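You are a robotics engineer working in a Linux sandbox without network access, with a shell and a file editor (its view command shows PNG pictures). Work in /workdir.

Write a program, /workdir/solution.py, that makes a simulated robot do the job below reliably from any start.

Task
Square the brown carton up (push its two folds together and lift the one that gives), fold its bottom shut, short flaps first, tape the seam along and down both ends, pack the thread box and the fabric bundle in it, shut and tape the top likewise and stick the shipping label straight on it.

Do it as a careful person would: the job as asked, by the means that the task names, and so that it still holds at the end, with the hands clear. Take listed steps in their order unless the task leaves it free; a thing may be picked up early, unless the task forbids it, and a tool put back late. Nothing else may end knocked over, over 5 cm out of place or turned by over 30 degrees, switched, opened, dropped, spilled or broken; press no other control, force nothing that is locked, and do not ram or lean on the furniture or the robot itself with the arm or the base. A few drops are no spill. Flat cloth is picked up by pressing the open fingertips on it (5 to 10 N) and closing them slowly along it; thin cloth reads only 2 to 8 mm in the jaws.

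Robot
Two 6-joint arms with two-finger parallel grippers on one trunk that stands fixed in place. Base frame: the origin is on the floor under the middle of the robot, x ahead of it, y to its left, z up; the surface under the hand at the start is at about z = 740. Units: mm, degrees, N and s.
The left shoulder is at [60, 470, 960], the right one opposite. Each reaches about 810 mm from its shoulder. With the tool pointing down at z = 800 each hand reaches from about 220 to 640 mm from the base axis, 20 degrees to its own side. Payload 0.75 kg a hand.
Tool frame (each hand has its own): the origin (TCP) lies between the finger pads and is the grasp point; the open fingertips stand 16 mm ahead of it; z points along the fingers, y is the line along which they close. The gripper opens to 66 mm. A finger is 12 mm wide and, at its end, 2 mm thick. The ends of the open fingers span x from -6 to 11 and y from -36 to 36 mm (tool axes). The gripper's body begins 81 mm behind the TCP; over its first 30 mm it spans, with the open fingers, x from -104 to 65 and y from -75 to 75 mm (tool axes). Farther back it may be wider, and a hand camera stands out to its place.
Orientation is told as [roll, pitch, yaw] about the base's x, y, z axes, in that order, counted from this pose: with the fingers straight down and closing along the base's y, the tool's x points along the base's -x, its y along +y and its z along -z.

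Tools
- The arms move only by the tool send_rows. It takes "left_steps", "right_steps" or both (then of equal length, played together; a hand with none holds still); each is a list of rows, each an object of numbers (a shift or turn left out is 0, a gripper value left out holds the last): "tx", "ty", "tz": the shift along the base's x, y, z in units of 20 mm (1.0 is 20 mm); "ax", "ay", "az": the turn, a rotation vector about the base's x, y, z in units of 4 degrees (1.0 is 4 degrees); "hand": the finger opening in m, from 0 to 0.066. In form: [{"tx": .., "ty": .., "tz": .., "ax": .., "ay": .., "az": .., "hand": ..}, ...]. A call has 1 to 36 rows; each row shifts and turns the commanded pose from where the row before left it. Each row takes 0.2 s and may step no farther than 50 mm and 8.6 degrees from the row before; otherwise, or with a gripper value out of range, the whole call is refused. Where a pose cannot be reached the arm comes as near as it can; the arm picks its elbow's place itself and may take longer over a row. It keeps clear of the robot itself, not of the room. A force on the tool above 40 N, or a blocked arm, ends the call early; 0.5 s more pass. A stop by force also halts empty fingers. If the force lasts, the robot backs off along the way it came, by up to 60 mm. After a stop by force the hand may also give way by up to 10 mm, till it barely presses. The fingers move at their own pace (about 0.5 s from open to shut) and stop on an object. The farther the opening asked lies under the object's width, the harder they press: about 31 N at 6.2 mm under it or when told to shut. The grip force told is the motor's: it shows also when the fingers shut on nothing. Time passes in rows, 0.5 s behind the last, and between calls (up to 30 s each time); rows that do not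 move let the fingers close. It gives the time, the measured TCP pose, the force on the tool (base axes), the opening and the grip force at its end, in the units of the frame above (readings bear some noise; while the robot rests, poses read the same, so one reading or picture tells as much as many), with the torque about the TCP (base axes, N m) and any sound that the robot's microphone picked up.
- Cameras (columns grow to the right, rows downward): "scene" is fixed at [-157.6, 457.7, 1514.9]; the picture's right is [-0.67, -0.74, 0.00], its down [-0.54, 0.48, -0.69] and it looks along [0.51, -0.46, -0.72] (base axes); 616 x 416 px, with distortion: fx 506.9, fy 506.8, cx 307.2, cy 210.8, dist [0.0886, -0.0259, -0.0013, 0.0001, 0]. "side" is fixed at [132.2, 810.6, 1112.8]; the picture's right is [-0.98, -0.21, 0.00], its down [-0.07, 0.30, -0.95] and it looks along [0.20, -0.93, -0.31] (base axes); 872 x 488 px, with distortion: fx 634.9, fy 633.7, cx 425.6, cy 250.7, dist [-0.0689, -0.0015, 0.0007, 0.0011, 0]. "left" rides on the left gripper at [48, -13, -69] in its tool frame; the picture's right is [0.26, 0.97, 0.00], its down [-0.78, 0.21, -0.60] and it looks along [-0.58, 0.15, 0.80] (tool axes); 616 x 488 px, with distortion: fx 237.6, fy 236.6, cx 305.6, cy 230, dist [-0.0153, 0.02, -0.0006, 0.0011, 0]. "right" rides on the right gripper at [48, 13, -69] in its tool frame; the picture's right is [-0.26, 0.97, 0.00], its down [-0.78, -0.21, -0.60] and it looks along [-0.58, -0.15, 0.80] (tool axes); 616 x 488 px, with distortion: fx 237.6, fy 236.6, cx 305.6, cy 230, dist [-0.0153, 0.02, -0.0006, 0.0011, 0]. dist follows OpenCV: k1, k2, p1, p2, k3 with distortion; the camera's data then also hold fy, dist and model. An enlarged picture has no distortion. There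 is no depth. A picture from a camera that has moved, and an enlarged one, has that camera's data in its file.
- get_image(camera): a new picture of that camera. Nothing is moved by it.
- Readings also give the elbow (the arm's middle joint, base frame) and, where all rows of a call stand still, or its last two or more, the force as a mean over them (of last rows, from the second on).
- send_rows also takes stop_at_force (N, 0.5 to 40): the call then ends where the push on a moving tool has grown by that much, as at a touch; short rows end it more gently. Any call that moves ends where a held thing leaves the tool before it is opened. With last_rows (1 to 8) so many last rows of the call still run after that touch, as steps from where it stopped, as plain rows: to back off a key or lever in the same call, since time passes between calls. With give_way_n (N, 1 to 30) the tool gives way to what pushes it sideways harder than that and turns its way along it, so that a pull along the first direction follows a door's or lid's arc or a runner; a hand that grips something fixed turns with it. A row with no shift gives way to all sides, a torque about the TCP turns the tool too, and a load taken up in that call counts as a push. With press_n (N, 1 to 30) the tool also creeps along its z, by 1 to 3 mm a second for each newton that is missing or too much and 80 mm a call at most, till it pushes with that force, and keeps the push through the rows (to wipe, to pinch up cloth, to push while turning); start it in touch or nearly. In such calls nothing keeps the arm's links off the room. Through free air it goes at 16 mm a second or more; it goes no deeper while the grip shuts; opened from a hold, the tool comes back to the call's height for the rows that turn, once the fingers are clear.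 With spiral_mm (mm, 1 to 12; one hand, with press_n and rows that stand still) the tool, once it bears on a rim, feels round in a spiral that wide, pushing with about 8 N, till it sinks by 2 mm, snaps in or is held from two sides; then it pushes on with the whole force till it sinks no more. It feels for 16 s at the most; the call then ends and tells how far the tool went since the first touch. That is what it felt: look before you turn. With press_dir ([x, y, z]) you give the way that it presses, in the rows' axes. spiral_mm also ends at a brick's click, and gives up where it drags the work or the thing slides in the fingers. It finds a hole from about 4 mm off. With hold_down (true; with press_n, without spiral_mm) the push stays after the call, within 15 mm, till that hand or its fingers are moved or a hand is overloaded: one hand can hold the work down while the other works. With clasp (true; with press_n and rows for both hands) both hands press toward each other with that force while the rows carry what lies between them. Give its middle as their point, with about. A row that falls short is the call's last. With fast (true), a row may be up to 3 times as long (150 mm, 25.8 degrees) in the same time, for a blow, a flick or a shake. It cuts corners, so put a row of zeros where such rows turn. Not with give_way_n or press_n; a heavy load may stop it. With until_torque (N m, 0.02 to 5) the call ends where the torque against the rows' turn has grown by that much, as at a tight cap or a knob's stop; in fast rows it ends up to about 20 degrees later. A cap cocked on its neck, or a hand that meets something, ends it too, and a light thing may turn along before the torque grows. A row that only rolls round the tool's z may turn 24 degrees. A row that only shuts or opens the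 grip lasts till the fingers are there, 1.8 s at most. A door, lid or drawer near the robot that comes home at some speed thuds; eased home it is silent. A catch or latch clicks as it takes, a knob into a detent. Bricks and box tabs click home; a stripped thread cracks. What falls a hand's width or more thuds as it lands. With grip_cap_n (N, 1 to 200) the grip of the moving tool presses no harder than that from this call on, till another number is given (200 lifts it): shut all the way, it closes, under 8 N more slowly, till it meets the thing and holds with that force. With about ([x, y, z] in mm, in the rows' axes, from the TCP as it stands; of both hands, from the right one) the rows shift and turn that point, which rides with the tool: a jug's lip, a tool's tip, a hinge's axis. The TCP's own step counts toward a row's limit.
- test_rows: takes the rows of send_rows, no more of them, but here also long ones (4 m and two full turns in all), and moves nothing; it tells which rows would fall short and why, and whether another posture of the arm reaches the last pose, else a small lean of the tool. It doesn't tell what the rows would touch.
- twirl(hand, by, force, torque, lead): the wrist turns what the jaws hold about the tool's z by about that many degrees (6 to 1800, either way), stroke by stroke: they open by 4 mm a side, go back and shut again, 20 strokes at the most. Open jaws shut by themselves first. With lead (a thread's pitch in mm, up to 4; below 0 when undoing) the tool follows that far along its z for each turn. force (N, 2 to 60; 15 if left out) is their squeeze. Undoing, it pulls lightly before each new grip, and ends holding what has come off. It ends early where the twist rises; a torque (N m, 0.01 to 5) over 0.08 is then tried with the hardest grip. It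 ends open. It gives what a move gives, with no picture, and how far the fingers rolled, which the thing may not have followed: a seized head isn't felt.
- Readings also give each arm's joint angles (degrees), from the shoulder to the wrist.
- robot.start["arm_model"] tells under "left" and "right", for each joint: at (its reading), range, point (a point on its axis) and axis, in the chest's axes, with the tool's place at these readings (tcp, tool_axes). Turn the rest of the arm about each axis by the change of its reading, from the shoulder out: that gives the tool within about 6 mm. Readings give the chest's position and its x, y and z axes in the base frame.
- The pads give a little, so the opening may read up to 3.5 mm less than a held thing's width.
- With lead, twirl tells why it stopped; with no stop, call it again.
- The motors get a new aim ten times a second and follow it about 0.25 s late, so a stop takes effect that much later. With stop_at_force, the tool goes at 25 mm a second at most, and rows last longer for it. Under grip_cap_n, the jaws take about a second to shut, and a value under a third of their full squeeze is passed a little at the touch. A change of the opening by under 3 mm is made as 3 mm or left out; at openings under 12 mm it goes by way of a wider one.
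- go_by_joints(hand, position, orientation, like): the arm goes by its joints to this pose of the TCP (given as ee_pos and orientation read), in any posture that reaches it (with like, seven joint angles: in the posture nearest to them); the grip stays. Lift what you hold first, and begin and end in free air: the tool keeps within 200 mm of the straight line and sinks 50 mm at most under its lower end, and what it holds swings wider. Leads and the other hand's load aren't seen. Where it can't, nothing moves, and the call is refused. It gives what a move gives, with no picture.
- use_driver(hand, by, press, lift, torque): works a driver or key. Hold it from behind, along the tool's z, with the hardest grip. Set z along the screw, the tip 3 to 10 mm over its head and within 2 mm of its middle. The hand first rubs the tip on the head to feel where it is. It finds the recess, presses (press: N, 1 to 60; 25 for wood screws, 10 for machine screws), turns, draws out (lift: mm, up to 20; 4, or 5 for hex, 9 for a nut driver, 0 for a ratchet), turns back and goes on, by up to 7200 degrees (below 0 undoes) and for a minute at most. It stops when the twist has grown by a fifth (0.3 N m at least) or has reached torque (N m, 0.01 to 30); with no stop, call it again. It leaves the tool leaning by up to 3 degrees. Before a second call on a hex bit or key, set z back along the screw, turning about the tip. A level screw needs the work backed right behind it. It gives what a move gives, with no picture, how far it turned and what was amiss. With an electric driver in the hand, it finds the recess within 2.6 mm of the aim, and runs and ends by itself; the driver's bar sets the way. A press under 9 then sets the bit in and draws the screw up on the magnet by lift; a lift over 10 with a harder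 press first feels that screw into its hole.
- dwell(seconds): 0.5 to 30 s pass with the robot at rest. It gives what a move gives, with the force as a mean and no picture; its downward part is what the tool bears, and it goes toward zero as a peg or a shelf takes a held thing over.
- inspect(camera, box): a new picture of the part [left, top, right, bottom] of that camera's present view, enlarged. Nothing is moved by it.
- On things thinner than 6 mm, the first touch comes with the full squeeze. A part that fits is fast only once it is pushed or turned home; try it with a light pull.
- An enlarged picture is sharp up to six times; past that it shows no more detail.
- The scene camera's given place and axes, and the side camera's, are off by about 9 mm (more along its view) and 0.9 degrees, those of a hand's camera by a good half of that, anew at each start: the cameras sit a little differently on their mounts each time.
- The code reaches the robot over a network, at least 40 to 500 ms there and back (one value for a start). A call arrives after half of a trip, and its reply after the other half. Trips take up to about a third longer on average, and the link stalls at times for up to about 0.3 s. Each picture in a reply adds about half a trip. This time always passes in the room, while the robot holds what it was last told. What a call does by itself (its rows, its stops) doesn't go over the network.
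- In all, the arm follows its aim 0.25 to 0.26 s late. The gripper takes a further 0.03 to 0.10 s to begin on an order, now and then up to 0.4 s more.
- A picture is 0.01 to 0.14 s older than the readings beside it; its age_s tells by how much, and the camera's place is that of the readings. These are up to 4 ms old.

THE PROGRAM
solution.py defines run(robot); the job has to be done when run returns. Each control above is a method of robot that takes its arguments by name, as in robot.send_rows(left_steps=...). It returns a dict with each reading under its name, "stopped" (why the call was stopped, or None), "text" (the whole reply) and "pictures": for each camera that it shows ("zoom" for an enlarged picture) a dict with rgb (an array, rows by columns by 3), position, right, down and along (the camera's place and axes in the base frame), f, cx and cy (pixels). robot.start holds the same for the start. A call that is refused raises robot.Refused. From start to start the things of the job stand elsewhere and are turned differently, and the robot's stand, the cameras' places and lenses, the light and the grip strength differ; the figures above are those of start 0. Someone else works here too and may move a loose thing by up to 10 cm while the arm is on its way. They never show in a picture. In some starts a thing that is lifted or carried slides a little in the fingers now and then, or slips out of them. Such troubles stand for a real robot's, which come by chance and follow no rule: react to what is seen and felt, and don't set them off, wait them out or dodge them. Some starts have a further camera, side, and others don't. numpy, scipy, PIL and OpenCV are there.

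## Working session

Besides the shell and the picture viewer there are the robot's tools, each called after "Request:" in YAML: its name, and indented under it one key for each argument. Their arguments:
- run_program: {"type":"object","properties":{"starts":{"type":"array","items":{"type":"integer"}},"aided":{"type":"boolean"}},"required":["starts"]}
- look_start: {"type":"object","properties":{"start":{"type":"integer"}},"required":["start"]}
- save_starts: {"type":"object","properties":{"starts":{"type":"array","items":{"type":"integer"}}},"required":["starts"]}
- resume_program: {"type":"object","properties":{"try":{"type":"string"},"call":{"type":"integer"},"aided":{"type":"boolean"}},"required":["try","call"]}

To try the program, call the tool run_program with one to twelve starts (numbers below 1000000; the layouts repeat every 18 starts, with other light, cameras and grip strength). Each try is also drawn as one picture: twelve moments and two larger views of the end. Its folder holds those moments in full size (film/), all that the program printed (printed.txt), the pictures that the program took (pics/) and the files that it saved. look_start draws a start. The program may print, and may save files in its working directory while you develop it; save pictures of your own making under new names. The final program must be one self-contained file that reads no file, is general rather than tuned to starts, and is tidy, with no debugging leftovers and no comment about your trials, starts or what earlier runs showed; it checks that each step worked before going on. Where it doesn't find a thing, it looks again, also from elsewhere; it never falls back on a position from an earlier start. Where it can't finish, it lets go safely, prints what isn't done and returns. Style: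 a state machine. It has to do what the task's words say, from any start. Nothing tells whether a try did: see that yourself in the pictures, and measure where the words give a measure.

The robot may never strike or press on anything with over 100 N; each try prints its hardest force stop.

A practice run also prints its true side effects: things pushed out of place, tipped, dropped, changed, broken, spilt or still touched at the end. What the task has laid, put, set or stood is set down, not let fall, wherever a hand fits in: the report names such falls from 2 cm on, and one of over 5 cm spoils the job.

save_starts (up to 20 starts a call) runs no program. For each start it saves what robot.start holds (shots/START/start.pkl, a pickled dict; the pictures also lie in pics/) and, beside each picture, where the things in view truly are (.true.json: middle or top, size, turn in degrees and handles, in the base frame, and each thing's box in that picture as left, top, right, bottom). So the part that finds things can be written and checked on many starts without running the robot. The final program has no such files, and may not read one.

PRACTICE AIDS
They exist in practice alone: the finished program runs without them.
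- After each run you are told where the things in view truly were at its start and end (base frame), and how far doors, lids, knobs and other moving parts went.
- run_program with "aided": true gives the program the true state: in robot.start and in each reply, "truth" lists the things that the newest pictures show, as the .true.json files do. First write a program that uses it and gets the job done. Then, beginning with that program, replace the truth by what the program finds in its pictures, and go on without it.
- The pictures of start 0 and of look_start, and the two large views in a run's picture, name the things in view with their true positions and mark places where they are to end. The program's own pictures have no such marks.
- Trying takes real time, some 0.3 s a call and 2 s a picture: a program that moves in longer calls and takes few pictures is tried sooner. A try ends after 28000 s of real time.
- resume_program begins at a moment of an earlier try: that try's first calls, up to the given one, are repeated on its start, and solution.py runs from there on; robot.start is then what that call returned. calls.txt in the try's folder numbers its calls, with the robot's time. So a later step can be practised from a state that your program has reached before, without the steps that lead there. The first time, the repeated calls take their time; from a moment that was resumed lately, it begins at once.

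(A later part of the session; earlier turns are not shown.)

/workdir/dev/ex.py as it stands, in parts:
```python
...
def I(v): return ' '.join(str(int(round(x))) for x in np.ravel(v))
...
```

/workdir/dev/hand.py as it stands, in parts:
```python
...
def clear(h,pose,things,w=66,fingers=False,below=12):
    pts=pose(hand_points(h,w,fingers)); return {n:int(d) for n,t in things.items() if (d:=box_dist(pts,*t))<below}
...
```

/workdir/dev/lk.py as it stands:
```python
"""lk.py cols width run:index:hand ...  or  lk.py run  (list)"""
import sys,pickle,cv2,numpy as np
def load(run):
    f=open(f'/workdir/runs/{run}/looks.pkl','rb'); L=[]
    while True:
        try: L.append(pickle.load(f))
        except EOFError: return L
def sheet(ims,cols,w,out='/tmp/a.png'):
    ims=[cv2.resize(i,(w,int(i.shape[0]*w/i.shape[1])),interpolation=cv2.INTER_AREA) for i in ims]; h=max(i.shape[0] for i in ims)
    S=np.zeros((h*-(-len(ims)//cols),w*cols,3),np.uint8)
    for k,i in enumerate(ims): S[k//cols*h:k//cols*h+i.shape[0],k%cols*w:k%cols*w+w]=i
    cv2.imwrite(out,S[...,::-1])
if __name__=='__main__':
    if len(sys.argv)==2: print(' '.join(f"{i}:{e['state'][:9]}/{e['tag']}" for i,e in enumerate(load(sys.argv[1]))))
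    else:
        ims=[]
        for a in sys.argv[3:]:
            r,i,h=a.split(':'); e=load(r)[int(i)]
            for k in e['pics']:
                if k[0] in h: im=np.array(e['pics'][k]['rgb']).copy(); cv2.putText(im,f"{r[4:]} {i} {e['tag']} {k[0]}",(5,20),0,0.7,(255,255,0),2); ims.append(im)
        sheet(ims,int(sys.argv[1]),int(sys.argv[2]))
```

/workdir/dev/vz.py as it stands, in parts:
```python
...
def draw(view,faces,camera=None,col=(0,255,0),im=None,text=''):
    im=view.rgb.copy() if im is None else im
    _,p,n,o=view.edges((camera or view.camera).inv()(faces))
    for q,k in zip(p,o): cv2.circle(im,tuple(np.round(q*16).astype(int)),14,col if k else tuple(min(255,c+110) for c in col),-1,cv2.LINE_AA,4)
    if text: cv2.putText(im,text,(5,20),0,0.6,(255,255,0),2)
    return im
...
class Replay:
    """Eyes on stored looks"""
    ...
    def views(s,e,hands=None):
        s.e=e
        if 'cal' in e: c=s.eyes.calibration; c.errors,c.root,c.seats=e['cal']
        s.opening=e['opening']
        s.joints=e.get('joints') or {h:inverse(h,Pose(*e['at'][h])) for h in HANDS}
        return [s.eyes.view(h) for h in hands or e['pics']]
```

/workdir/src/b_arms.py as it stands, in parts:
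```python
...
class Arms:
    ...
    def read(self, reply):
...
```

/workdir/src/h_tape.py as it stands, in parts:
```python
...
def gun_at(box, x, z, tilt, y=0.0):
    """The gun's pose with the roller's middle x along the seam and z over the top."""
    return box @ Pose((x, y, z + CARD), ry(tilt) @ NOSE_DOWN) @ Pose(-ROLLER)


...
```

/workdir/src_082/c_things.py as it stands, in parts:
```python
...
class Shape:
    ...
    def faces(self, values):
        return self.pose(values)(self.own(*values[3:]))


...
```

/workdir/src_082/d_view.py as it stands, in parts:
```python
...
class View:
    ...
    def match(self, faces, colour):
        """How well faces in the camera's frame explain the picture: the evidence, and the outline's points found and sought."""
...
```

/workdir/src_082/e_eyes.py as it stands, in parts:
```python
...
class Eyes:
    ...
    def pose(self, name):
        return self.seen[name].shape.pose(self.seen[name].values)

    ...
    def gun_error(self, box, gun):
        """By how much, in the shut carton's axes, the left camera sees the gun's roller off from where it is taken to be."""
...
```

Request:
run_program:
  starts: [20,22,26,27,28,36]
  aided: true

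```text
start 20: the program ran to its end; ended at 1036 s after 518 calls; force stops 0; side effects: none; picture: runs/084_start20/film.png
truly, at the start (base frame, mm): brown carton middle [448.0, 53.0, 742.0], turned -91.0 degrees; thread box middle [337.0, 265.0, 762.0], turned -45.0 degrees; brown carton inside top [404.0, 53.0, 818.0], turned -91.0 degrees; fabric bundle middle [489.0, -447.0, 759.0], turned 2.0 degrees; shipping label middle [485.0, 263.0, 815.0], turned -56.0 degrees; label feeder middle [507.0, 278.0, 777.0], turned -56.0 degrees; brown carton left bottom flap middle [364.0, 84.0, 748.0], turned to 0.0 degrees (shut 90.0, open 0.0); brown carton back bottom flap middle [358.0, -96.0, 751.0], turned to 0.0 degrees (shut 90.0, open 0.0); brown carton left wall middle [449.0, 83.0, 748.0], turned to 2.0 degrees (shut 90.0, open 0.0); brown carton front bottom flap middle [360.0, 54.0, 742.0], turned to 0.0 degrees (shut 90.0, open 0.0); brown carton back wall middle [447.0, -97.0, 751.0], turned to 178.0 degrees (shut 90.0, open 0.0); brown carton left top flap middle [534.0, 82.0, 748.0], turned to 0.0 degrees (shut 90.0, open 0.0); brown carton front top flap middle [537.0, 52.0, 742.0], turned to 0.0 degrees (shut 90.0, open 0.0); brown carton back top flap middle [536.0, -98.0, 751.0], turned to 0.0 degrees (shut 90.0, open 0.0); red tape gun middle [429.0, -340.0, 769.0], turned 0.0 degrees
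truly, at the end (base frame, mm): brown carton middle [431.0, -115.0, 792.0], turned 171.0 degrees; thread box middle [432.0, -86.0, 769.0], turned -8.0 degrees; brown carton inside top [443.0, -39.0, 748.0], turned 171.0 degrees; fabric bundle middle [452.0, -1.0, 766.0], turned -9.0 degrees; shipping label middle [458.0, -18.0, 845.0], turned -100.0 degrees; brown carton right top flap middle [377.0, -30.0, 839.0], turned to 90.0 degrees (shut 90.0, open 0.0); brown carton front top flap middle [437.0, -78.0, 843.0], turned to 90.1 degrees (shut 90.0, open 0.0); brown carton right wall middle [340.0, -23.0, 792.0], turned to 91.6 degrees (shut 90.0, open 0.0); brown carton back top flap middle [453.0, -2.0, 843.0], turned to 90.3 degrees (shut 90.0, open 0.0); brown carton left top flap middle [513.0, -49.0, 839.0], turned to 90.0 degrees (shut 90.0, open 0.0); brown carton back wall middle [459.0, 36.0, 792.0], turned to 88.4 degrees (shut 90.0, open 0.0); brown carton front bottom flap middle [437.0, -78.0, 742.0], turned to 90.0 degrees (shut 90.0, open 0.0); brown carton left wall middle [551.0, -56.0, 792.0], turned to 91.6 degrees (shut 90.0, open 0.0); brown carton back bottom flap middle [453.0, -2.0, 742.0], turned to 90.0 degrees (shut 90.0, open 0.0)
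truly, parts that move: brown carton left bottom flap turns from 90 (shut) to 0 (open) degrees: 0 at the start, -18.2 to 134.9 on the way, 89.7 at the end; brown carton back bottom flap turns from 90 (shut) to 0 (open) degrees: 0 at the start, -48.1 to 90.3 on the way, 90 at the end; brown carton left wall turns from 90 (shut) to 0 (open) degrees: 2 at the start, 2 to 135 on the way, 91.6 at the end; brown carton front bottom flap turns from 90 (shut) to 0 (open) degrees: 0 at the start, -72.5 to 90.3 on the way, 90 at the end; brown carton back wall turns from 90 (shut) to 0 (open) degrees: 178 at the start, 45 to 178 on the way, 88.4 at the end; brown carton left top flap turns from 90 (shut) to 0 (open) degrees: 0 at the start, 0 to 121.9 on the way, 90 at the end; brown carton front top flap turns from 90 (shut) to 0 (open) degrees: 0 at the start, -71.2 to 90.3 on the way, 90.1 at the end; brown carton back top flap turns from 90 (shut) to 0 (open) degrees: 0 at the start, -49.1 to 90.3 on the way, 90.3 at the end

start 22: the program ran to its end; ended at 1051 s after 482 calls; force stops 0; side effects: none; picture: runs/084_start22/film.png
truly, at the start (base frame, mm): brown carton middle [479.0, -21.0, 742.0], turned -91.0 degrees; thread box middle [401.0, 275.0, 762.0], turned -87.0 degrees; brown carton inside top [434.0, -19.0, 818.0], turned -91.0 degrees; fabric bundle middle [572.0, -504.0, 759.0], turned 0.0 degrees; shipping label middle [614.0, 278.0, 815.0], turned -100.0 degrees; brown carton back bottom flap middle [386.0, -168.0, 751.0], turned to 0.0 degrees (shut 90.0, open 0.0); brown carton back wall middle [475.0, -170.0, 751.0], turned to 178.0 degrees (shut 90.0, open 0.0); brown carton front bottom flap middle [390.0, -18.0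, 742.0], turned to 0.0 degrees (shut 90.0, open 0.0); red tape gun middle [452.0, -366.0, 769.0], turned 9.0 degrees; brown carton back top flap middle [564.0, -173.0, 751.0], turned to 0.0 degrees (shut 90.0, open 0.0); brown carton left bottom flap middle [395.0, 12.0, 748.0], turned to 0.0 degrees (shut 90.0, open 0.0); brown carton left wall middle [480.0, 10.0, 748.0], turned to 2.0 degrees (shut 90.0, open 0.0); brown carton front top flap middle [568.0, -23.0, 742.0], turned to 0.0 degrees (shut 90.0, open 0.0); brown carton left top flap middle [564.0, 7.0, 748.0], turned to 0.0 degrees (shut 90.0, open 0.0); leaflet middle [739.0, -37.0, 873.0], turned -100.0 degrees; label feeder middle [639.0, 274.0, 777.0], turned -100.0 degrees
truly, at the end (base frame, mm): brown carton middle [419.0, -104.0, 792.0], turned 171.0 degrees; thread box middle [424.0, -75.0, 769.0], turned -9.0 degrees; brown carton inside top [431.0, -28.0, 748.0], turned 171.0 degrees; fabric bundle middle [437.0, 13.0, 766.0], turned -8.0 degrees; shipping label middle [449.0, 5.0, 846.0], turned -98.0 degrees; brown carton right top flap middle [366.0, -18.0, 839.0], turned to 90.0 degrees (shut 90.0, open 0.0); brown carton front top flap middle [425.0, -66.0, 843.0], turned to 90.2 degrees (shut 90.0, open 0.0); brown carton back top flap middle [442.0, 9.0, 843.0], turned to 90.3 degrees (shut 90.0, open 0.0); brown carton right wall middle [328.0, -11.0, 792.0], turned to 91.7 degrees (shut 90.0, open 0.0); brown carton left top flap middle [502.0, -38.0, 839.0], turned to 90.0 degrees (shut 90.0, open 0.0); brown carton back wall middle [448.0, 47.0, 792.0], turned to 88.3 degrees (shut 90.0, open 0.0); brown carton front bottom flap middle [425.0, -66.0, 742.0], turned to 90.0 degrees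 (shut 90.0, open 0.0); brown carton back bottom flap middle [442.0, 9.0, 742.0], turned to 90.0 degrees (shut 90.0, open 0.0); brown carton left wall middle [539.0, -46.0, 792.0], turned to 91.7 degrees (shut 90.0, open 0.0)
truly, parts that move: brown carton back bottom flap turns from 90 (shut) to 0 (open) degrees: 0 at the start, -48.6 to 90.3 on the way, 90 at the end; brown carton back wall turns from 90 (shut) to 0 (open) degrees: 178 at the start, 45 to 178 on the way, 88.3 at the end; brown carton front bottom flap turns from 90 (shut) to 0 (open) degrees: 0 at the start, -71.6 to 90.3 on the way, 90 at the end; brown carton back top flap turns from 90 (shut) to 0 (open) degrees: 0 at the start, -48.3 to 90.3 on the way, 90.3 at the end; brown carton left bottom flap turns from 90 (shut) to 0 (open) degrees: 0 at the start, -17 to 131.1 on the way, 89.7 at the end; brown carton left wall turns from 90 (shut) to 0 (open) degrees: 2 at the start, 2 to 135 on the way, 91.7 at the end; brown carton front top flap turns from 90 (shut) to 0 (open) degrees: 0 at the start, -71.2 to 90.3 on the way, 90.2 at the end; brown carton left top flap turns from 90 (shut) to 0 (open) degrees: 0 at the start, 0 to 121 on the way, 90 at the end

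start 26: the program ran to its end; ended at 1123 s after 515 calls; force stops 0; side effects: none; picture: runs/084_start26/film.png
truly, at the start (base frame, mm): brown carton middle [445.0, 10.0, 742.0], turned -90.0 degrees; thread box middle [351.0, 240.0, 762.0], turned 161.0 degrees; brown carton inside top [400.0, 10.0, 818.0], turned -90.0 degrees; fabric bundle middle [565.0, -490.0, 759.0], turned 2.0 degrees; shipping label middle [585.0, 275.0, 815.0], turned -90.0 degrees; brown carton back bottom flap middle [356.0, -140.0, 751.0], turned to 0.0 degrees (shut 90.0, open 0.0); brown carton right bottom flap middle [360.0, -170.0, 744.0], turned to -0.0 degrees (shut 90.0, open 0.0); brown carton back wall middle [445.0, -140.0, 751.0], turned to 178.0 degrees (shut 90.0, open 0.0); brown carton right wall middle [445.0, -170.0, 744.0], turned to 2.0 degrees (shut 90.0, open 0.0); brown carton front bottom flap middle [356.0, 10.0, 742.0], turned to 0.0 degrees (shut 90.0, open 0.0); brown carton left bottom flap middle [360.0, 40.0, 748.0], turned to 0.0 degrees (shut 90.0, open 0.0); brown carton back top flap middle [534.0, -140.0, 751.0], turned to 0.0 degrees (shut 90.0, open 0.0); brown carton left wall middle [445.0, 40.0, 748.0], turned to 2.0 degrees (shut 90.0, open 0.0); brown carton front top flap middle [534.0, 10.0, 742.0], turned to 0.0 degrees (shut 90.0, open 0.0); brown carton left top flap middle [530.0, 40.0, 748.0], turned to 0.0 degrees (shut 90.0, open 0.0); red tape gun middle [474.0, -366.0, 769.0], turned 10.0 degrees
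truly, at the end (base frame, mm): brown carton middle [402.0, -115.0, 792.0], turned 164.0 degrees; thread box middle [407.0, -82.0, 769.0], turned 168.0 degrees; brown carton inside top [422.0, -41.0, 748.0], turned 164.0 degrees; fabric bundle middle [429.0, 0.0, 766.0], turned -17.0 degrees; shipping label middle [436.0, -16.0, 845.0], turned -105.0 degrees; brown carton right top flap middle [358.0, -24.0, 839.0], turned to 90.0 degrees (shut 90.0, open 0.0); brown carton front top flap middle [412.0, -78.0, 843.0], turned to 90.2 degrees (shut 90.0, open 0.0); brown carton back top flap middle [437.0, -5.0, 843.0], turned to 90.3 degrees (shut 90.0, open 0.0); brown carton right wall middle [322.0, -12.0, 792.0], turned to 91.7 degrees (shut 90.0, open 0.0); brown carton left top flap middle [491.0, -59.0, 839.0], turned to 90.0 degrees (shut 90.0, open 0.0); brown carton back wall middle [447.0, 32.0, 792.0], turned to 88.3 degrees (shut 90.0, open 0.0); brown carton right bottom flap middle [358.0, -24.0, 745.0], turned to 89.7 degrees (shut 90.0, open 0.0); brown carton front bottom flap middle [412.0, -78.0, 742.0], turned to 90.0 degrees (shut 90.0, open 0.0); brown carton left wall middle [527.0, -70.0, 792.0], turned to 91.7 degrees (shut 90.0, open 0.0); brown carton back bottom flap middle [437.0, -5.0, 742.0], turned to 90.0 degrees (shut 90.0, open 0.0); brown carton left bottom flap middle [491.0, -59.0, 745.0], turned to 89.7 degrees (shut 90.0, open 0.0)
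truly, parts that move: brown carton back bottom flap turns from 90 (shut) to 0 (open) degrees: 0 at the start, -49.4 to 90.4 on the way, 90 at the end; brown carton right bottom flap turns from 90 (shut) to 0 (open) degrees: -0 at the start, -17.9 to 135.8 on the way, 89.7 at the end; brown carton back wall turns from 90 (shut) to 0 (open) degrees: 178 at the start, 45 to 178 on the way, 88.3 at the end; brown carton right wall turns from 90 (shut) to 0 (open) degrees: 2 at the start, 2 to 135 on the way, 91.7 at the end; brown carton front bottom flap turns from 90 (shut) to 0 (open) degrees: 0 at the start, -71.3 to 90.3 on the way, 90 at the end; brown carton left bottom flap turns from 90 (shut) to 0 (open) degrees: 0 at the start, -19.3 to 132.3 on the way, 89.7 at the end; brown carton back top flap turns from 90 (shut) to 0 (open) degrees: 0 at the start, -48.7 to 90.3 on the way, 90.3 at the end; brown carton left wall turns from 90 (shut) to 0 (open) degrees: 2 at the start, 2 to 135 on the way, 91.7 at the end

start 27: the program ran to its end; ended at 896 s after 440 calls; force stops 0; side effects: none; picture: runs/084_start27/film.png
truly, at the start (base frame, mm): brown carton middle [390.0, 3.0, 742.0], turned -111.0 degrees; thread box middle [341.0, 289.0, 762.0], turned -83.0 degrees; brown carton inside top [348.0, 19.0, 818.0], turned -111.0 degrees; fabric bundle middle [465.0, -490.0, 759.0], turned 2.0 degrees; shipping label middle [485.0, 275.0, 815.0], turned -90.0 degrees; brown carton left bottom flap middle [321.0, 61.0, 748.0], turned to 0.0 degrees (shut 90.0, open 0.0); brown carton front bottom flap middle [307.0, 34.0, 742.0], turned to 0.0 degrees (shut 90.0, open 0.0); brown carton left wall middle [401.0, 31.0, 748.0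], turned to 2.0 degrees (shut 90.0, open 0.0); brown carton back bottom flap middle [254.0, -106.0, 751.0], turned to 0.0 degrees (shut 90.0, open 0.0); brown carton back wall middle [337.0, -137.0, 751.0], turned to 178.0 degrees (shut 90.0, open 0.0); brown carton right bottom flap middle [247.0, -135.0, 744.0], turned to -0.0 degrees (shut 90.0, open 0.0); label feeder middle [511.0, 275.0, 777.0], turned -90.0 degrees; brown carton right wall middle [326.0, -166.0, 744.0], turned to 2.0 degrees (shut 90.0, open 0.0); brown carton left top flap middle [480.0, 1.0, 748.0], turned to 0.0 degrees (shut 90.0, open 0.0); brown carton back top flap middle [420.0, -169.0, 751.0], turned to 0.0 degrees (shut 90.0, open 0.0); brown carton front top flap middle [473.0, -29.0, 742.0], turned to 0.0 degrees (shut 90.0, open 0.0)
truly, at the end (base frame, mm): brown carton middle [426.0, -110.0, 792.0], turned 167.0 degrees; thread box middle [428.0, -78.0, 769.0], turned -12.0 degrees; brown carton inside top [443.0, -35.0, 748.0], turned 167.0 degrees; fabric bundle middle [447.0, 8.0, 766.0], turned -12.0 degrees; shipping label middle [462.0, -13.0, 845.0], turned -104.0 degrees; brown carton right top flap middle [378.0, -21.0, 839.0], turned to 90.0 degrees (shut 90.0, open 0.0); brown carton front top flap middle [434.0, -73.0, 843.0], turned to 90.1 degrees (shut 90.0, open 0.0); brown carton back top flap middle [456.0, 1.0, 843.0], turned to 90.3 degrees (shut 90.0, open 0.0); brown carton right wall middle [341.0, -11.0, 792.0], turned to 91.7 degrees (shut 90.0, open 0.0); brown carton left top flap middle [512.0, -50.0, 839.0], turned to 90.0 degrees (shut 90.0, open 0.0); brown carton back wall middle [465.0, 39.0, 792.0], turned to 88.3 degrees (shut 90.0, open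 0.0); brown carton right bottom flap middle [378.0, -21.0, 745.0], turned to 89.7 degrees (shut 90.0, open 0.0); brown carton front bottom flap middle [434.0, -73.0, 742.0], turned to 90.0 degrees (shut 90.0, open 0.0); brown carton left wall middle [549.0, -60.0, 792.0], turned to 91.7 degrees (shut 90.0, open 0.0); brown carton back bottom flap middle [456.0, 1.0, 742.0], turned to 90.0 degrees (shut 90.0, open 0.0)
truly, parts that move: brown carton left bottom flap turns from 90 (shut) to 0 (open) degrees: 0 at the start, -15.5 to 132.5 on the way, 89.7 at the end; brown carton front bottom flap turns from 90 (shut) to 0 (open) degrees: 0 at the start, -70.7 to 90.4 on the way, 90 at the end; brown carton left wall turns from 90 (shut) to 0 (open) degrees: 2 at the start, 2 to 135 on the way, 91.7 at the end; brown carton back bottom flap turns from 90 (shut) to 0 (open) degrees: 0 at the start, -47.5 to 90.3 on the way, 90 at the end; brown carton back wall turns from 90 (shut) to 0 (open) degrees: 178 at the start, 45 to 178 on the way, 88.3 at the end; brown carton right bottom flap turns from 90 (shut) to 0 (open) degrees: -0 at the start, -18 to 132.7 on the way, 89.7 at the end; brown carton right wall turns from 90 (shut) to 0 (open) degrees: 2 at the start, 2 to 135 on the way, 91.7 at the end; brown carton left top flap turns from 90 (shut) to 0 (open) degrees: 0 at the start, 0 to 118.4 on the way, 90 at the end

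start 28: the program ran to its end; ended at 1160 s after 543 calls; force stops 0; side effects: none; picture: runs/084_start28/film.png
truly, at the start (base frame, mm): brown carton middle [445.0, 10.0, 742.0], turned -90.0 degrees; thread box middle [379.0, 229.0, 762.0], turned 172.0 degrees; brown carton inside top [400.0, 10.0, 818.0], turned -90.0 degrees; fabric bundle middle [565.0, -490.0, 759.0], turned 2.0 degrees; shipping label middle [585.0, 275.0, 815.0], turned -90.0 degrees; brown carton back bottom flap middle [356.0, -140.0, 751.0], turned to 0.0 degrees (shut 90.0, open 0.0); brown carton right bottom flap middle [360.0, -170.0, 744.0], turned to -0.0 degrees (shut 90.0, open 0.0); brown carton back wall middle [445.0, -140.0, 751.0], turned to 178.0 degrees (shut 90.0, open 0.0); brown carton right wall middle [445.0, -170.0, 744.0], turned to 2.0 degrees (shut 90.0, open 0.0); brown carton front bottom flap middle [356.0, 10.0, 742.0], turned to 0.0 degrees (shut 90.0, open 0.0); brown carton left bottom flap middle [360.0, 40.0, 748.0], turned to 0.0 degrees (shut 90.0, open 0.0); brown carton back top flap middle [534.0, -140.0, 751.0], turned to 0.0 degrees (shut 90.0, open 0.0); brown carton left wall middle [445.0, 40.0, 748.0], turned to 2.0 degrees (shut 90.0, open 0.0); brown carton front top flap middle [534.0, 10.0, 742.0], turned to 0.0 degrees (shut 90.0, open 0.0); brown carton left top flap middle [530.0, 40.0, 748.0], turned to 0.0 degrees (shut 90.0, open 0.0); red tape gun middle [474.0, -366.0, 769.0], turned 10.0 degrees
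truly, at the end (base frame, mm): brown carton middle [427.0, -120.0, 792.0], turned 159.0 degrees; thread box middle [432.0, -91.0, 769.0], turned 160.0 degrees; brown carton inside top [454.0, -48.0, 748.0], turned 159.0 degrees; fabric bundle middle [464.0, -7.0, 766.0], turned -22.0 degrees; shipping label middle [467.0, -23.0, 845.0], turned -111.0 degrees; brown carton right top flap middle [391.0, -26.0, 839.0], turned to 90.0 degrees (shut 90.0, open 0.0); brown carton front top flap middle [440.0, -85.0, 843.0], turned to 90.0 degrees (shut 90.0, open 0.0); brown carton back top flap middle [472.0, -14.0, 843.0], turned to 90.3 degrees (shut 90.0, open 0.0); brown carton right wall middle [356.0, -11.0, 792.0], turned to 91.7 degrees (shut 90.0, open 0.0); brown carton left top flap middle [521.0, -72.0, 839.0], turned to 90.0 degrees (shut 90.0, open 0.0); brown carton back wall middle [485.0, 22.0, 792.0], turned to 88.3 degrees (shut 90.0, open 0.0); brown carton front bottom flap middle [440.0, -85.0, 742.0], turned to 90.0 degrees (shut 90.0, open 0.0); brown carton left wall middle [556.0, -87.0, 792.0], turned to 91.7 degrees (shut 90.0, open 0.0)
truly, parts that move: brown carton back bottom flap turns from 90 (shut) to 0 (open) degrees: 0 at the start, -48.7 to 90.4 on the way, 90 at the end; brown carton right bottom flap turns from 90 (shut) to 0 (open) degrees: -0 at the start, -17.5 to 136.4 on the way, 89.7 at the end; brown carton back wall turns from 90 (shut) to 0 (open) degrees: 178 at the start, 45 to 178 on the way, 88.3 at the end; brown carton right wall turns from 90 (shut) to 0 (open) degrees: 2 at the start, 2 to 135 on the way, 91.7 at the end; brown carton front bottom flap turns from 90 (shut) to 0 (open) degrees: 0 at the start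, -71.3 to 90.3 on the way, 90 at the end; brown carton left bottom flap turns from 90 (shut) to 0 (open) degrees: 0 at the start, -16.9 to 133.1 on the way, 89.7 at the end; brown carton back top flap turns from 90 (shut) to 0 (open) degrees: 0 at the start, -49.5 to 90.3 on the way, 90.3 at the end; brown carton left wall turns from 90 (shut) to 0 (open) degrees: 2 at the start, 2 to 135 on the way, 91.7 at the end

start 36: the program ran to its end; ended at 850 s after 371 calls; force stops 0; side effects: mo carton back bottom is still touched; mo carton front bottom is still touched; picture: runs/084_start36/film.png
truly, at the start (base frame, mm): brown carton middle [345.0, 10.0, 742.0], turned -90.0 degrees; thread box middle [261.0, 295.0, 762.0], turned -78.0 degrees; brown carton inside top [300.0, 10.0, 818.0], turned -90.0 degrees; fabric bundle middle [465.0, -490.0, 759.0], turned 2.0 degrees; shipping label middle [485.0, 275.0, 815.0], turned -90.0 degrees; brown carton back wall middle [345.0, -140.0, 751.0], turned to 178.0 degrees (shut 90.0, open 0.0); brown carton back bottom flap middle [256.0, -140.0, 751.0], turned to 0.0 degrees (shut 90.0, open 0.0); label feeder middle [511.0, 275.0, 777.0], turned -90.0 degrees; brown carton back top flap middle [434.0, -140.0, 751.0], turned to 0.0 degrees (shut 90.0, open 0.0); brown carton left wall middle [345.0, 40.0, 748.0], turned to 2.0 degrees (shut 90.0, open 0.0); brown carton left top flap middle [430.0, 40.0, 748.0], turned to 0.0 degrees (shut 90.0, open 0.0); brown carton left bottom flap middle [260.0, 40.0, 748.0], turned to 0.0 degrees (shut 90.0, open 0.0); brown carton front bottom flap middle [256.0, 10.0, 742.0], turned to 0.0 degrees (shut 90.0, open 0.0); brown carton front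 top flap middle [434.0, 10.0, 742.0], turned to 0.0 degrees (shut 90.0, open 0.0); red tape gun middle [374.0, -366.0, 769.0], turned 10.0 degrees; leaflet middle [704.0, -65.0, 873.0], turned -90.0 degrees
truly, at the end (base frame, mm): brown carton middle [371.0, -126.0, 866.0], turned -19.0 degrees; thread box middle [261.0, 295.0, 762.0], turned -78.0 degrees; brown carton inside top [397.0, -54.0, 911.0], turned -19.0 degrees; fabric bundle middle [465.0, -490.0, 759.0], turned 2.0 degrees; shipping label middle [485.0, 275.0, 815.0], turned -90.0 degrees; brown carton right bottom flap middle [460.0, -77.0, 913.0], turned to 90.0 degrees (shut 90.0, open 0.0); brown carton left bottom flap middle [331.0, -30.0, 913.0], turned to 90.0 degrees (shut 90.0, open 0.0); brown carton front bottom flap middle [384.0, -90.0, 917.0], turned to 90.3 degrees (shut 90.0, open 0.0); brown carton back bottom flap middle [408.0, -15.0, 925.0], turned to 78.7 degrees (shut 90.0, open 0.0); brown carton right wall middle [497.0, -88.0, 866.0], turned to 90.9 degrees (shut 90.0, open 0.0); brown carton left wall middle [295.0, -17.0, 866.0], turned to 90.9 degrees (shut 90.0, open 0.0); brown carton back wall middle [420.0, 20.0, 866.0], turned to 89.1 degrees (shut 90.0, open 0.0); brown carton right top flap middle [497.0, -89.0, 781.0], turned to -0.0 degrees (shut 90.0, open 0.0); brown carton front top flap middle [372.0, -125.0, 778.0], turned to 1.8 degrees (shut 90.0, open 0.0); brown carton left top flap middle [295.0, -17.0, 782.0], turned to 0.0 degrees (shut 90.0, open 0.0); brown carton back top flap middle [420.0, 19.0, 778.0], turned to 1.6 degrees (shut 90.0, open 0.0)
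truly, parts that move: brown carton back wall turns from 90 (shut) to 0 (open) degrees: 178 at the start, 45 to 178 on the way, 89.1 at the end; brown carton back bottom flap turns from 90 (shut) to 0 (open) degrees: 0 at the start, -48.1 to 90.3 on the way, 78.7 at the end; brown carton back top flap turns from 90 (shut) to 0 (open) degrees: 0 at the start, -1 to 2.9 on the way, 1.6 at the end; brown carton left wall turns from 90 (shut) to 0 (open) degrees: 2 at the start, 2 to 135 on the way, 90.9 at the end; brown carton left top flap turns from 90 (shut) to 0 (open) degrees: 0 at the start, 0 to 0 on the way, 0 at the end; brown carton left bottom flap turns from 90 (shut) to 0 (open) degrees: 0 at the start, -15.6 to 129.5 on the way, 90 at the end; brown carton front bottom flap turns from 90 (shut) to 0 (open) degrees: 0 at the start, -71.7 to 90.3 on the way, 90.3 at the end; brown carton front top flap turns from 90 (shut) to 0 (open) degrees: 0 at the start, -1 to 4.9 on the way, 1.8 at the end
```

```bash
cd /workdir && cat > dev/ov.sh <<'E'
#!/bin/bash
for d in "$@"; do echo "--- $d"; grep -v '^  [a-zA-Z0-9]' $d/log.txt | grep -v '^   L\|^      T\|^   (no\|heard\|look_at_carton #' | sed 's/== //; s/ # [0-9]* t / /' | cut -c1-110 | tr '\n' ';'; echo; done
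E
chmod +x dev/ov.sh; cd runs; ../dev/ov.sh 084_*
```

```text
--- 084_start20
place_flat 13;snap_open 33;place_flat 78;snap_open 100;square_up 140;stand_tube 184;place_carton 210;fold_short_flaps 246;fold_long_flaps 281;hand_over 332;take_gun 340;line_up_gun 368;tape_far_half 381;tape_near_half 409;leave_seam 444;return_gun 451;turn_over 478;stand_on_bottom 510;place_carton 537;pack 570;pack 622;fold_short_flaps 673;fold_long_flaps 705;hand_over 756;take_gun 764;line_up_gun 790;tape_far_half 803;tape_near_half 831;leave_seam 869;return_gun 876;take_label 902;  !! 468 ['stopped in row 8 (left hand): the held thing left the tool; the commanded pose is now the '];take_label: a thing slipped out of the fingers;start_over 922;take_label 935;lift_label 956;carry_label 958;lay_label 965;wipe_label 991;Done.;RETURNED;
--- 084_start22
place_flat 14;snap_open 38;square_up 81;stand_tube 130;place_carton 162;fold_short_flaps 200;fold_long_flaps 237;hand_over 290;take_gun 304;line_up_gun 336;tape_far_half 359;tape_near_half 389;leave_seam 428;return_gun 435;turn_over 469;stand_on_bottom 505;place_carton 534;pack 571;pack 616;fold_short_flaps 672;fold_long_flaps 707;hand_over 763;take_gun 772;line_up_gun 800;tape_far_half 821;tape_near_half 855;leave_seam 895;return_gun 902;take_label 935;lift_label 961;carry_label 964;lay_label 976;wipe_label 1004;Done.;RETURNED;
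--- 084_start26
place_flat 10;snap_open 32;square_up 74;stand_tube 124;place_carton 156;fold_short_flaps 193;fold_long_flaps 234;hand_over 286;take_gun 293;line_up_gun 324;line_up_gun: the roller is not seen over the seam;leave_seam 343;return_gun 352;hold_shut 380;hand_over 396;take_gun 403;line_up_gun 435;tape_far_half 449;tape_near_half 477;leave_seam 516;return_gun 524;turn_over 550;stand_on_bottom 587;place_carton 621;pack 657;pack 707;fold_short_flaps 762;fold_long_flaps 796;hand_over 850;take_gun 858;line_up_gun 888;tape_far_half 908;tape_near_half 938;leave_seam 979;return_gun 987;take_label 1014;lift_label 1040;carry_label 1042;lay_label 1051;wipe_label 1076;Done.;RETURNED;
--- 084_start27
place_flat 9;snap_open 28;square_up 66;stand_tube 110;place_carton 135;fold_short_flaps 172;fold_long_flaps 208;hand_over 257;take_gun 263;line_up_gun 287;tape_far_half 300;tape_near_half 328;leave_seam 365;return_gun 371;turn_over 398;stand_on_bottom 430;place_carton 458;pack 490;pack 535;fold_short_flaps 583;fold_long_flaps 613;hand_over 665;take_gun 672;line_up_gun 697;tape_far_half 710;tape_near_half 735;leave_seam 766;return_gun 774;take_label 798;lift_label 820;carry_label 823;lay_label 830;wipe_label 854;Done.;RETURNED;
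--- 084_start28
place_flat 12;snap_open 34;square_up 78;stand_tube 126;place_carton 157;fold_short_flaps 197;fold_long_flaps 236;hand_over 290;take_gun 298;line_up_gun 328;line_up_gun: the roller is not seen over the seam;leave_seam 358;return_gun 366;hold_shut 398;hand_over 416;take_gun 424;line_up_gun 452;tape_far_half 470;tape_near_half 503;leave_seam 544;return_gun 551;turn_over 584;stand_on_bottom 619;place_carton 654;pack 691;pack 740;fold_short_flaps 796;fold_long_flaps 831;hand_over 883;take_gun 892;line_up_gun 920;tape_far_half 945;tape_near_half 976;leave_seam 1010;return_gun 1019;take_label 1050;lift_label 1073;carry_label 1076;lay_label 1087;wipe_label 1113;Done.;RETURNED;
--- 084_start36
place_flat 12;snap_open 38;snap_open 90;square_up 138;stand_tube 192;place_carton 225;fold_short_flaps 268;fold_long_flaps 307;hand_over 369;take_gun 376;line_up_gun 410;line_up_gun: the roller is not seen over the seam;leave_seam 433;return_gun 443;hold_shut 471;hand_over 489;take_gun 498;line_up_gun 528;line_up_gun: the roller is not seen over the seam;leave_seam 549;return_gun 559;hold_shut 590;hand_over 610;take_gun 617;line_up_gun 647;line_up_gun: the roller is not seen over the seam;leave_seam 671;return_gun 680;hold_shut 710;hand_over 729;take_gun 736;line_up_gun 765;line_up_gun: the roller is not seen over the seam;leave_seam 788;return_gun 798;hold_shut 829;hand_over 850;STOPPED;
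```

```bash
cd /workdir/runs && grep -E 'roller est' 084_start36/log.txt | head -8 | cut -c1-120; for s in 26 28; do grep -E 'roller est' 084_start$s/log.txt | head -6 | cut -c1-120; done; cat 084_start*/log.txt | grep 'roller est' | grep -c 'err False'; cat 084_start*/log.txt | grep -c 'roller est'; cd ..; python3 dev/lk.py 084_start36 | tr ' ' '\n' | grep gun_error | head -3; python3 dev/lk.py 084_start26 | tr ' ' '\n' | grep gun_error | head -6 ; python3 dev/lk.py 084_start28 | tr ' ' '\n' | grep gun_error | head -6
```

```text
   L23 roller est 25 3 26 err False | T 31 2 22 psi -15 side 1 box 394 -60 916 -19
   L24 roller est 24 0 26 err False | T 30 -1 22 psi -15 side 1 box 394 -60 916 -19
   L25 roller est 24 -1 26 err False | T 30 -1 22 psi -15 side 1 box 394 -60 916 -19
   L26 roller est 24 -1 26 err False | T 30 -3 23 psi -15 side 0 box 394 -60 916 -19
   L35 roller est 34 3 25 err False | T 41 -4 25 psi -16 side -0 box 393 -60 916 -19
   L36 roller est 32 1 25 err False | T 38 -3 26 psi -16 side 0 box 393 -60 916 -19
   L37 roller est 32 1 27 err False | T 38 -4 27 psi -16 side 0 box 393 -60 916 -19
   L38 roller est 31 0 26 err False | T 36 -7 26 psi -16 side -0 box 393 -60 916 -19
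   L21 roller est 31 2 23 err False | T 35 4 20 psi -15 side -0 box 393 -60 916 -21
   L22 roller est 29 2 24 err False | T 32 4 21 psi -15 side -0 box 393 -60 916 -21
   L23 roller est 28 1 25 err False | T 33 3 23 psi -15 side -0 box 393 -60 916 -21
   L24 roller est 28 1 28 err False | T 31 3 26 psi -15 side 1 box 393 -60 916 -21
   L33 roller est 34 2 27 err 2 -2 -4 | T 36 1 24 psi -15 side 0 box 393 -60 916 -21
   L34 roller est 45 0 12 err -3 -6 -3 | T 44 -3 10 psi -14 side -1 box 394 -56 916 -21
   L21 roller est 27 -2 23 err False | T 26 -10 26 psi -14 side -2 box 394 -56 916 -21
   L22 roller est 28 1 28 err False | T 27 -7 30 psi -15 side -1 box 394 -56 916 -21
   L23 roller est 28 -1 27 err False | T 28 -9 29 psi -15 side -1 box 394 -56 916 -21
   L24 roller est 28 1 22 err False | T 28 -8 24 psi -15 side -1 box 394 -56 916 -21
   L33 roller est 38 2 26 err False | T 35 -7 28 psi -15 side -1 box 393 -59 916 -21
   L34 roller est 36 0 27 err -5 -6 1 | T 36 -9 28 psi -15 side -1 box 393 -59 916 -21
28
63
23:line_up_g/gun_error
24:line_up_g/gun_error
25:line_up_g/gun_error
21:line_up_g/gun_error
22:line_up_g/gun_error
23:line_up_g/gun_error
24:line_up_g/gun_error
33:line_up_g/gun_error
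34:tape_far_/gun_error
21:line_up_g/gun_error
22:line_up_g/gun_error
23:line_up_g/gun_error
24:line_up_g/gun_error
33:line_up_g/gun_error
34:line_up_g/gun_error
```

```bash
cd /workdir && python3 dev/lk.py 3 520 084_start36:23:l 084_start36:35:l 084_start26:21:l 084_start26:33:l 084_start28:21:l 084_start28:34:l
```

```text
(no output)
```

View /tmp/a.png

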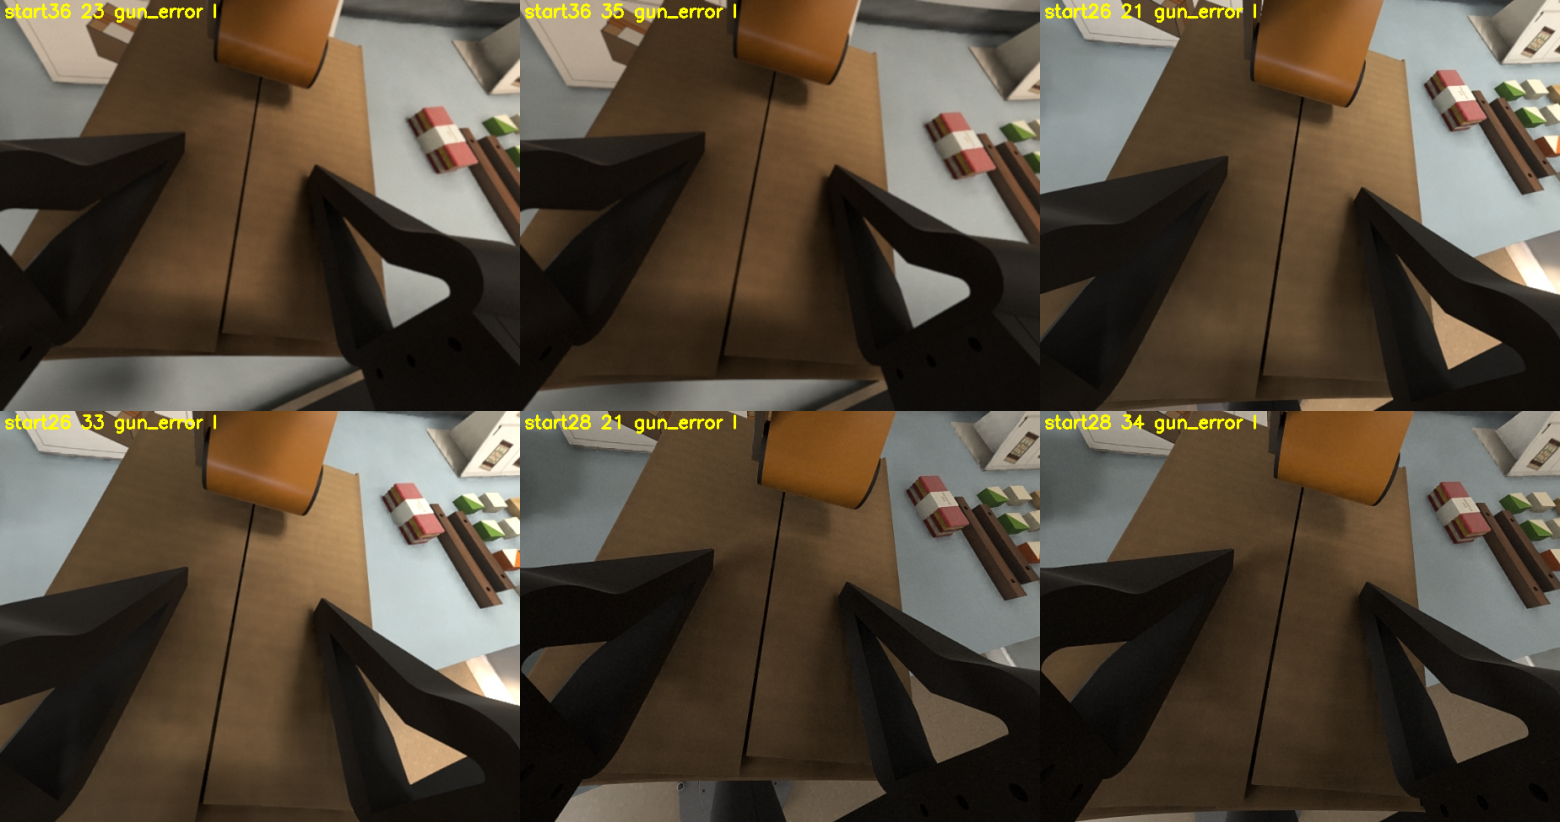

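```bash
cd /workdir && cat dev/vz.py; sed -n 1,40p dev/gx.py | cut -c1-220
```

```text
"""offline vision helpers"""
exec(open('/workdir/dev/ex.py').read())
from lk import load,sheet
def draw(view,faces,camera=None,col=(0,255,0),im=None,text=''):
    im=view.rgb.copy() if im is None else im
    _,p,n,o=view.edges((camera or view.camera).inv()(faces))
    for q,k in zip(p,o): cv2.circle(im,tuple(np.round(q*16).astype(int)),14,col if k else tuple(min(255,c+110) for c in col),-1,cv2.LINE_AA,4)
    if text: cv2.putText(im,text,(5,20),0,0.6,(255,255,0),2)
    return im
def drawfit(f,text=''): return [draw(v,f.shape.faces(f.values),c,text=text) for v,c in zip(f.views,f.cameras)]
def startpic(s): return pickle.load(open(f'/workdir/shots/{s}/start.pkl','rb'))
RUNS=sorted(os.path.basename(os.path.dirname(f)) for f in glob.glob('/workdir/runs/*/looks.pkl'))
class Replay:
    """Eyes on stored looks"""
    def __init__(s): s.opening={}; s.joints={}; s.eyes=_Eyes(s,s)
    def get_image(s,camera): return {'pictures':s.e['pics']}
    def correct(s,*a): pass
    def views(s,e,hands=None):
        s.e=e
        if 'cal' in e: c=s.eyes.calibration; c.errors,c.root,c.seats=e['cal']
        s.opening=e['opening']
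        s.joints=e.get('joints') or {h:inverse(h,Pose(*e['at'][h])) for h in HANDS}
        return [s.eyes.view(h) for h in hands or e['pics']]
exec(open('/workdir/dev/ex.py').read())
class GX:
    def __init__(s,robot):
        log(); s.robot=Rec(robot); s.job=DevJob(s.robot); s.A=s.job.arms; s.box,_=s.job.eyes.carton(); s.hold=Pose((-54,-18,-13),gun_hold(48).R)
    def P(s,x,z,t,y=0,fx=0,fz=0): return (s.box@Pose((x,y,z+CARD),ry(t)@NOSE_DOWN)@Pose(-ROLLER)@s.hold).pushing(s.box.R@(fx,0,fz),s.box((x,y,z+CARD)))
    def where(s,tag=''):
        T=s.job.eyes.T(('side',)); t=T.get('red tape gun'); h=s.A.reply.get('heard') or ''
        if not t: T=s.job.eyes.T(('scene',)); t=T.get('red tape gun')
        if not t: print(tag,'nogun',h); return
        c=vec(*t['centre']); d=c-vec(*t['handles'][0]); R=axes(unit(np.cross(d,-s.A.at['right'].R[:,1])),x=d)@rz(-heading((88,17))); G=s.box.inv()@Pose(c,R)
        print(f'{tag}#{s.robot._n} read',I(s.box.inv()((s.A.at['right']@s.hold.inv())(ROLLER))-(0,0,CARD)),'roller',I(G(ROLLER)-(0,0,CARD)),'psi',I(heading((-G.R[2,0],-G.R[0,0]))),'side',I(np.degrees(np.arcsin(G.R[1,0]))
    def go(s,*pts,step=6,spin=3,tag='',look=True,**k):
        ok=s.A.move({'right':[s.P(*p) for p in pts]},step=step,spin=spin,**k)
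        if look: s.where(f'{tag}{pts[-1]}')
        return ok
    def shot(s,p,size=220,cam='side'): zoom(s.robot,cam,s.box(p),size)
_R=Rec.__getattr__
def full(g,tag):
    t=g.job.eyes.T(('side',)).get('red tape gun'); A=g.A
    c=vec(*t['centre']); d=unit(c-vec(*t['handles'][0])); z0=unit(np.cross(d,-A.at['right'].R[:,1]))
    zs=[turn(d*a)@z0 for a in np.arange(-25,25,.2)]; z=min(zs,key=lambda z:abs(z[2]-cos(t['tilt'])))
    W=Pose(c,axes(z,x=d)@rz(-heading((88,17)))); G=g.box.inv()@W; H=W.inv()@A.at['right']; T=g.box.inv()@A.at['right']
    print(f'{tag}#{g.robot._n} roller',I(G(ROLLER)-(0,0,CARD)),'psi',I(heading((-G.R[2,0],-G.R[0,0]))),'delta',I(heading(G.R[:,2])+90),'rollz',I(np.degrees(np.arcsin(G.R[2,2]))),'| alpha',I(heading((-H.R[2,2],H.R[0,2])))
```

```bash
cd /workdir && cat > dev/ge.py <<'E'
exec(open('/workdir/dev/vz.py').read())
import re
def cases(pat):
    for d in sorted(glob.glob('/workdir/runs/'+pat)):
        r=os.path.basename(d); L=load(r)
        for l in open(d+'/log.txt'):
            m=re.match(r'\s+L(\d+) roller est (\S+) (\S+) (\S+) err .*\| T (\S+) (\S+) (\S+) psi',l)
            if m:
                v=[float(x) for x in m.groups()]; e=L[int(v[0])]; k,val=e['seen']['carton']; box=STANCES[k].pose(val)
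                yield r,int(v[0]),e,box,gun_at(box,v[1],v[3],-15,v[2]),vec(*v[4:])-v[1:4]
_Fit=Fit; FITS=[]
class Fit(_Fit):
    def __init__(s,*a,**k): _Fit.__init__(s,*a,**k); FITS.append(s)
E
cat > /tmp/t6.py <<'E'
exec(open('/workdir/dev/ge.py').read())
ims=[]
for r,i,e,box,gun,want in cases('084_start[23][68]'):
    R=Replay(); R.views(e,[]); FITS.clear(); er=R.eyes.gun_error(box,gun)
    c=max((f for f in FITS if f.shape.colour=='brown'),key=lambda f:f.merit); o=[f for f in FITS if f.shape.colour=='orange']; o=o and max(o,key=lambda f:f.merit)
    print(r[4:],i,f'c {c.found:.2f}/{c.sought:.0f}',o and f'o {o.found:.2f}/{o.sought:.0f} {I(o.values[:3])}','want',I(want),end=' ; ')
    if (r[-2:],i) in(('36',23),('36',35),('26',21),('26',33),('28',21),('28',34)):
        im=draw(c.views[0],c.shape.faces(c.values),c.cameras[0],text=f'{r} {i}')
        if o: draw(o.views[0],o.shape.faces(o.values),o.cameras[0],(255,0,255),im)
        ims.append(im)
sheet(ims,3,520)
E
python3 /tmp/t6.py
```

```text
start26 21 c 0.64/222 [] want 4 2 -3 ; start26 22 c 0.64/214 [] want 3 2 -3 ; start26 23 c 0.63/222 [] want 5 2 -2 ; start26 24 c 0.62/224 [] want 3 2 -2 ; start26 33 c 0.67/199 o 0.88/69 2 -2 -4 want 2 -1 -3 ; start26 34 c 0.69/197 o 0.77/69 -4 -6 -3 want -1 -3 -2 ; start26 35 c 0.69/197 o 0.69/84 0 1 -4 want 1 1 -2 ; start26 63 c 0.67/218 o 0.80/69 1 -1 -9 want 3 1 -10 ; start26 64 c 0.67/218 o 0.92/69 2 0 -2 want 3 2 -1 ; start26 65 c 0.67/219 o 0.86/66 -3 5 -1 want 0 6 0 ; start26 66 c 0.67/219 o 0.61/122 -2 1 -7 want 3 1 -2 ; start28 21 c 0.62/177 [] want -1 -8 3 ; start28 22 c 0.64/187 [] want -1 -8 2 ; start28 23 c 0.64/190 [] want 0 -8 2 ; start28 24 c 0.64/180 [] want 0 -9 2 ; start28 33 c 0.61/194 [] want -3 -9 2 ; start28 34 c 0.68/188 o 0.90/68 -5 -6 0 want 0 -9 1 ;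 start28 35 c 0.70/167 o 0.64/64 -2 -6 -6 want 3 -7 -1 ; start28 36 c 0.70/175 o 0.80/74 2 0 -4 want 4 0 -1 ; start28 64 c 0.70/189 o 0.90/68 -6 -12 2 want -3 -8 4 ; start28 65 c 0.64/190 [] want 5 4 0 ; start28 66 c 0.65/198 o 0.93/70 -7 1 1 want -5 2 2 ; start28 67 c 0.66/200 o 0.86/64 -5 4 -2 want 3 2 -1 ; start28 68 c 0.64/199 [] want 5 -1 -1 ; start36 23 c 0.62/174 [] want 6 -1 -4 ; start36 24 c 0.60/168 [] want 6 -1 -4 ; start36 25 c 0.60/171 [] want 6 0 -4 ; start36 26 c 0.60/173 [] want 6 -2 -3 ; start36 35 c 0.60/162 [] want 7 -7 0 ; start36 36 c 0.63/175 [] want 6 -4 1 ; start36 37 c 0.63/177 [] want 6 -5 0 ; start36 38 c 0.62/172 [] want 5 -7 0 ; start36 47 c 0.61/162 [] want 5 -2 -3 ; start36 48 c 0.60/157 [] want 8 0 -3 ; start36 49 c 0.60/157 [] want 5 -1 -3 ; start36 50 c 0.62/162 [] want 7 0 -3 ; start36 59 c 0.61/169 [] want 4 -11 4 ; start36 60 c 0.63/174 [] want 5 -10 4 ; start36 61 c 0.61/172 [] want 4 -10 4 ; start36 62 c 0.61/170 [] want 4 -12 4 ; 
```

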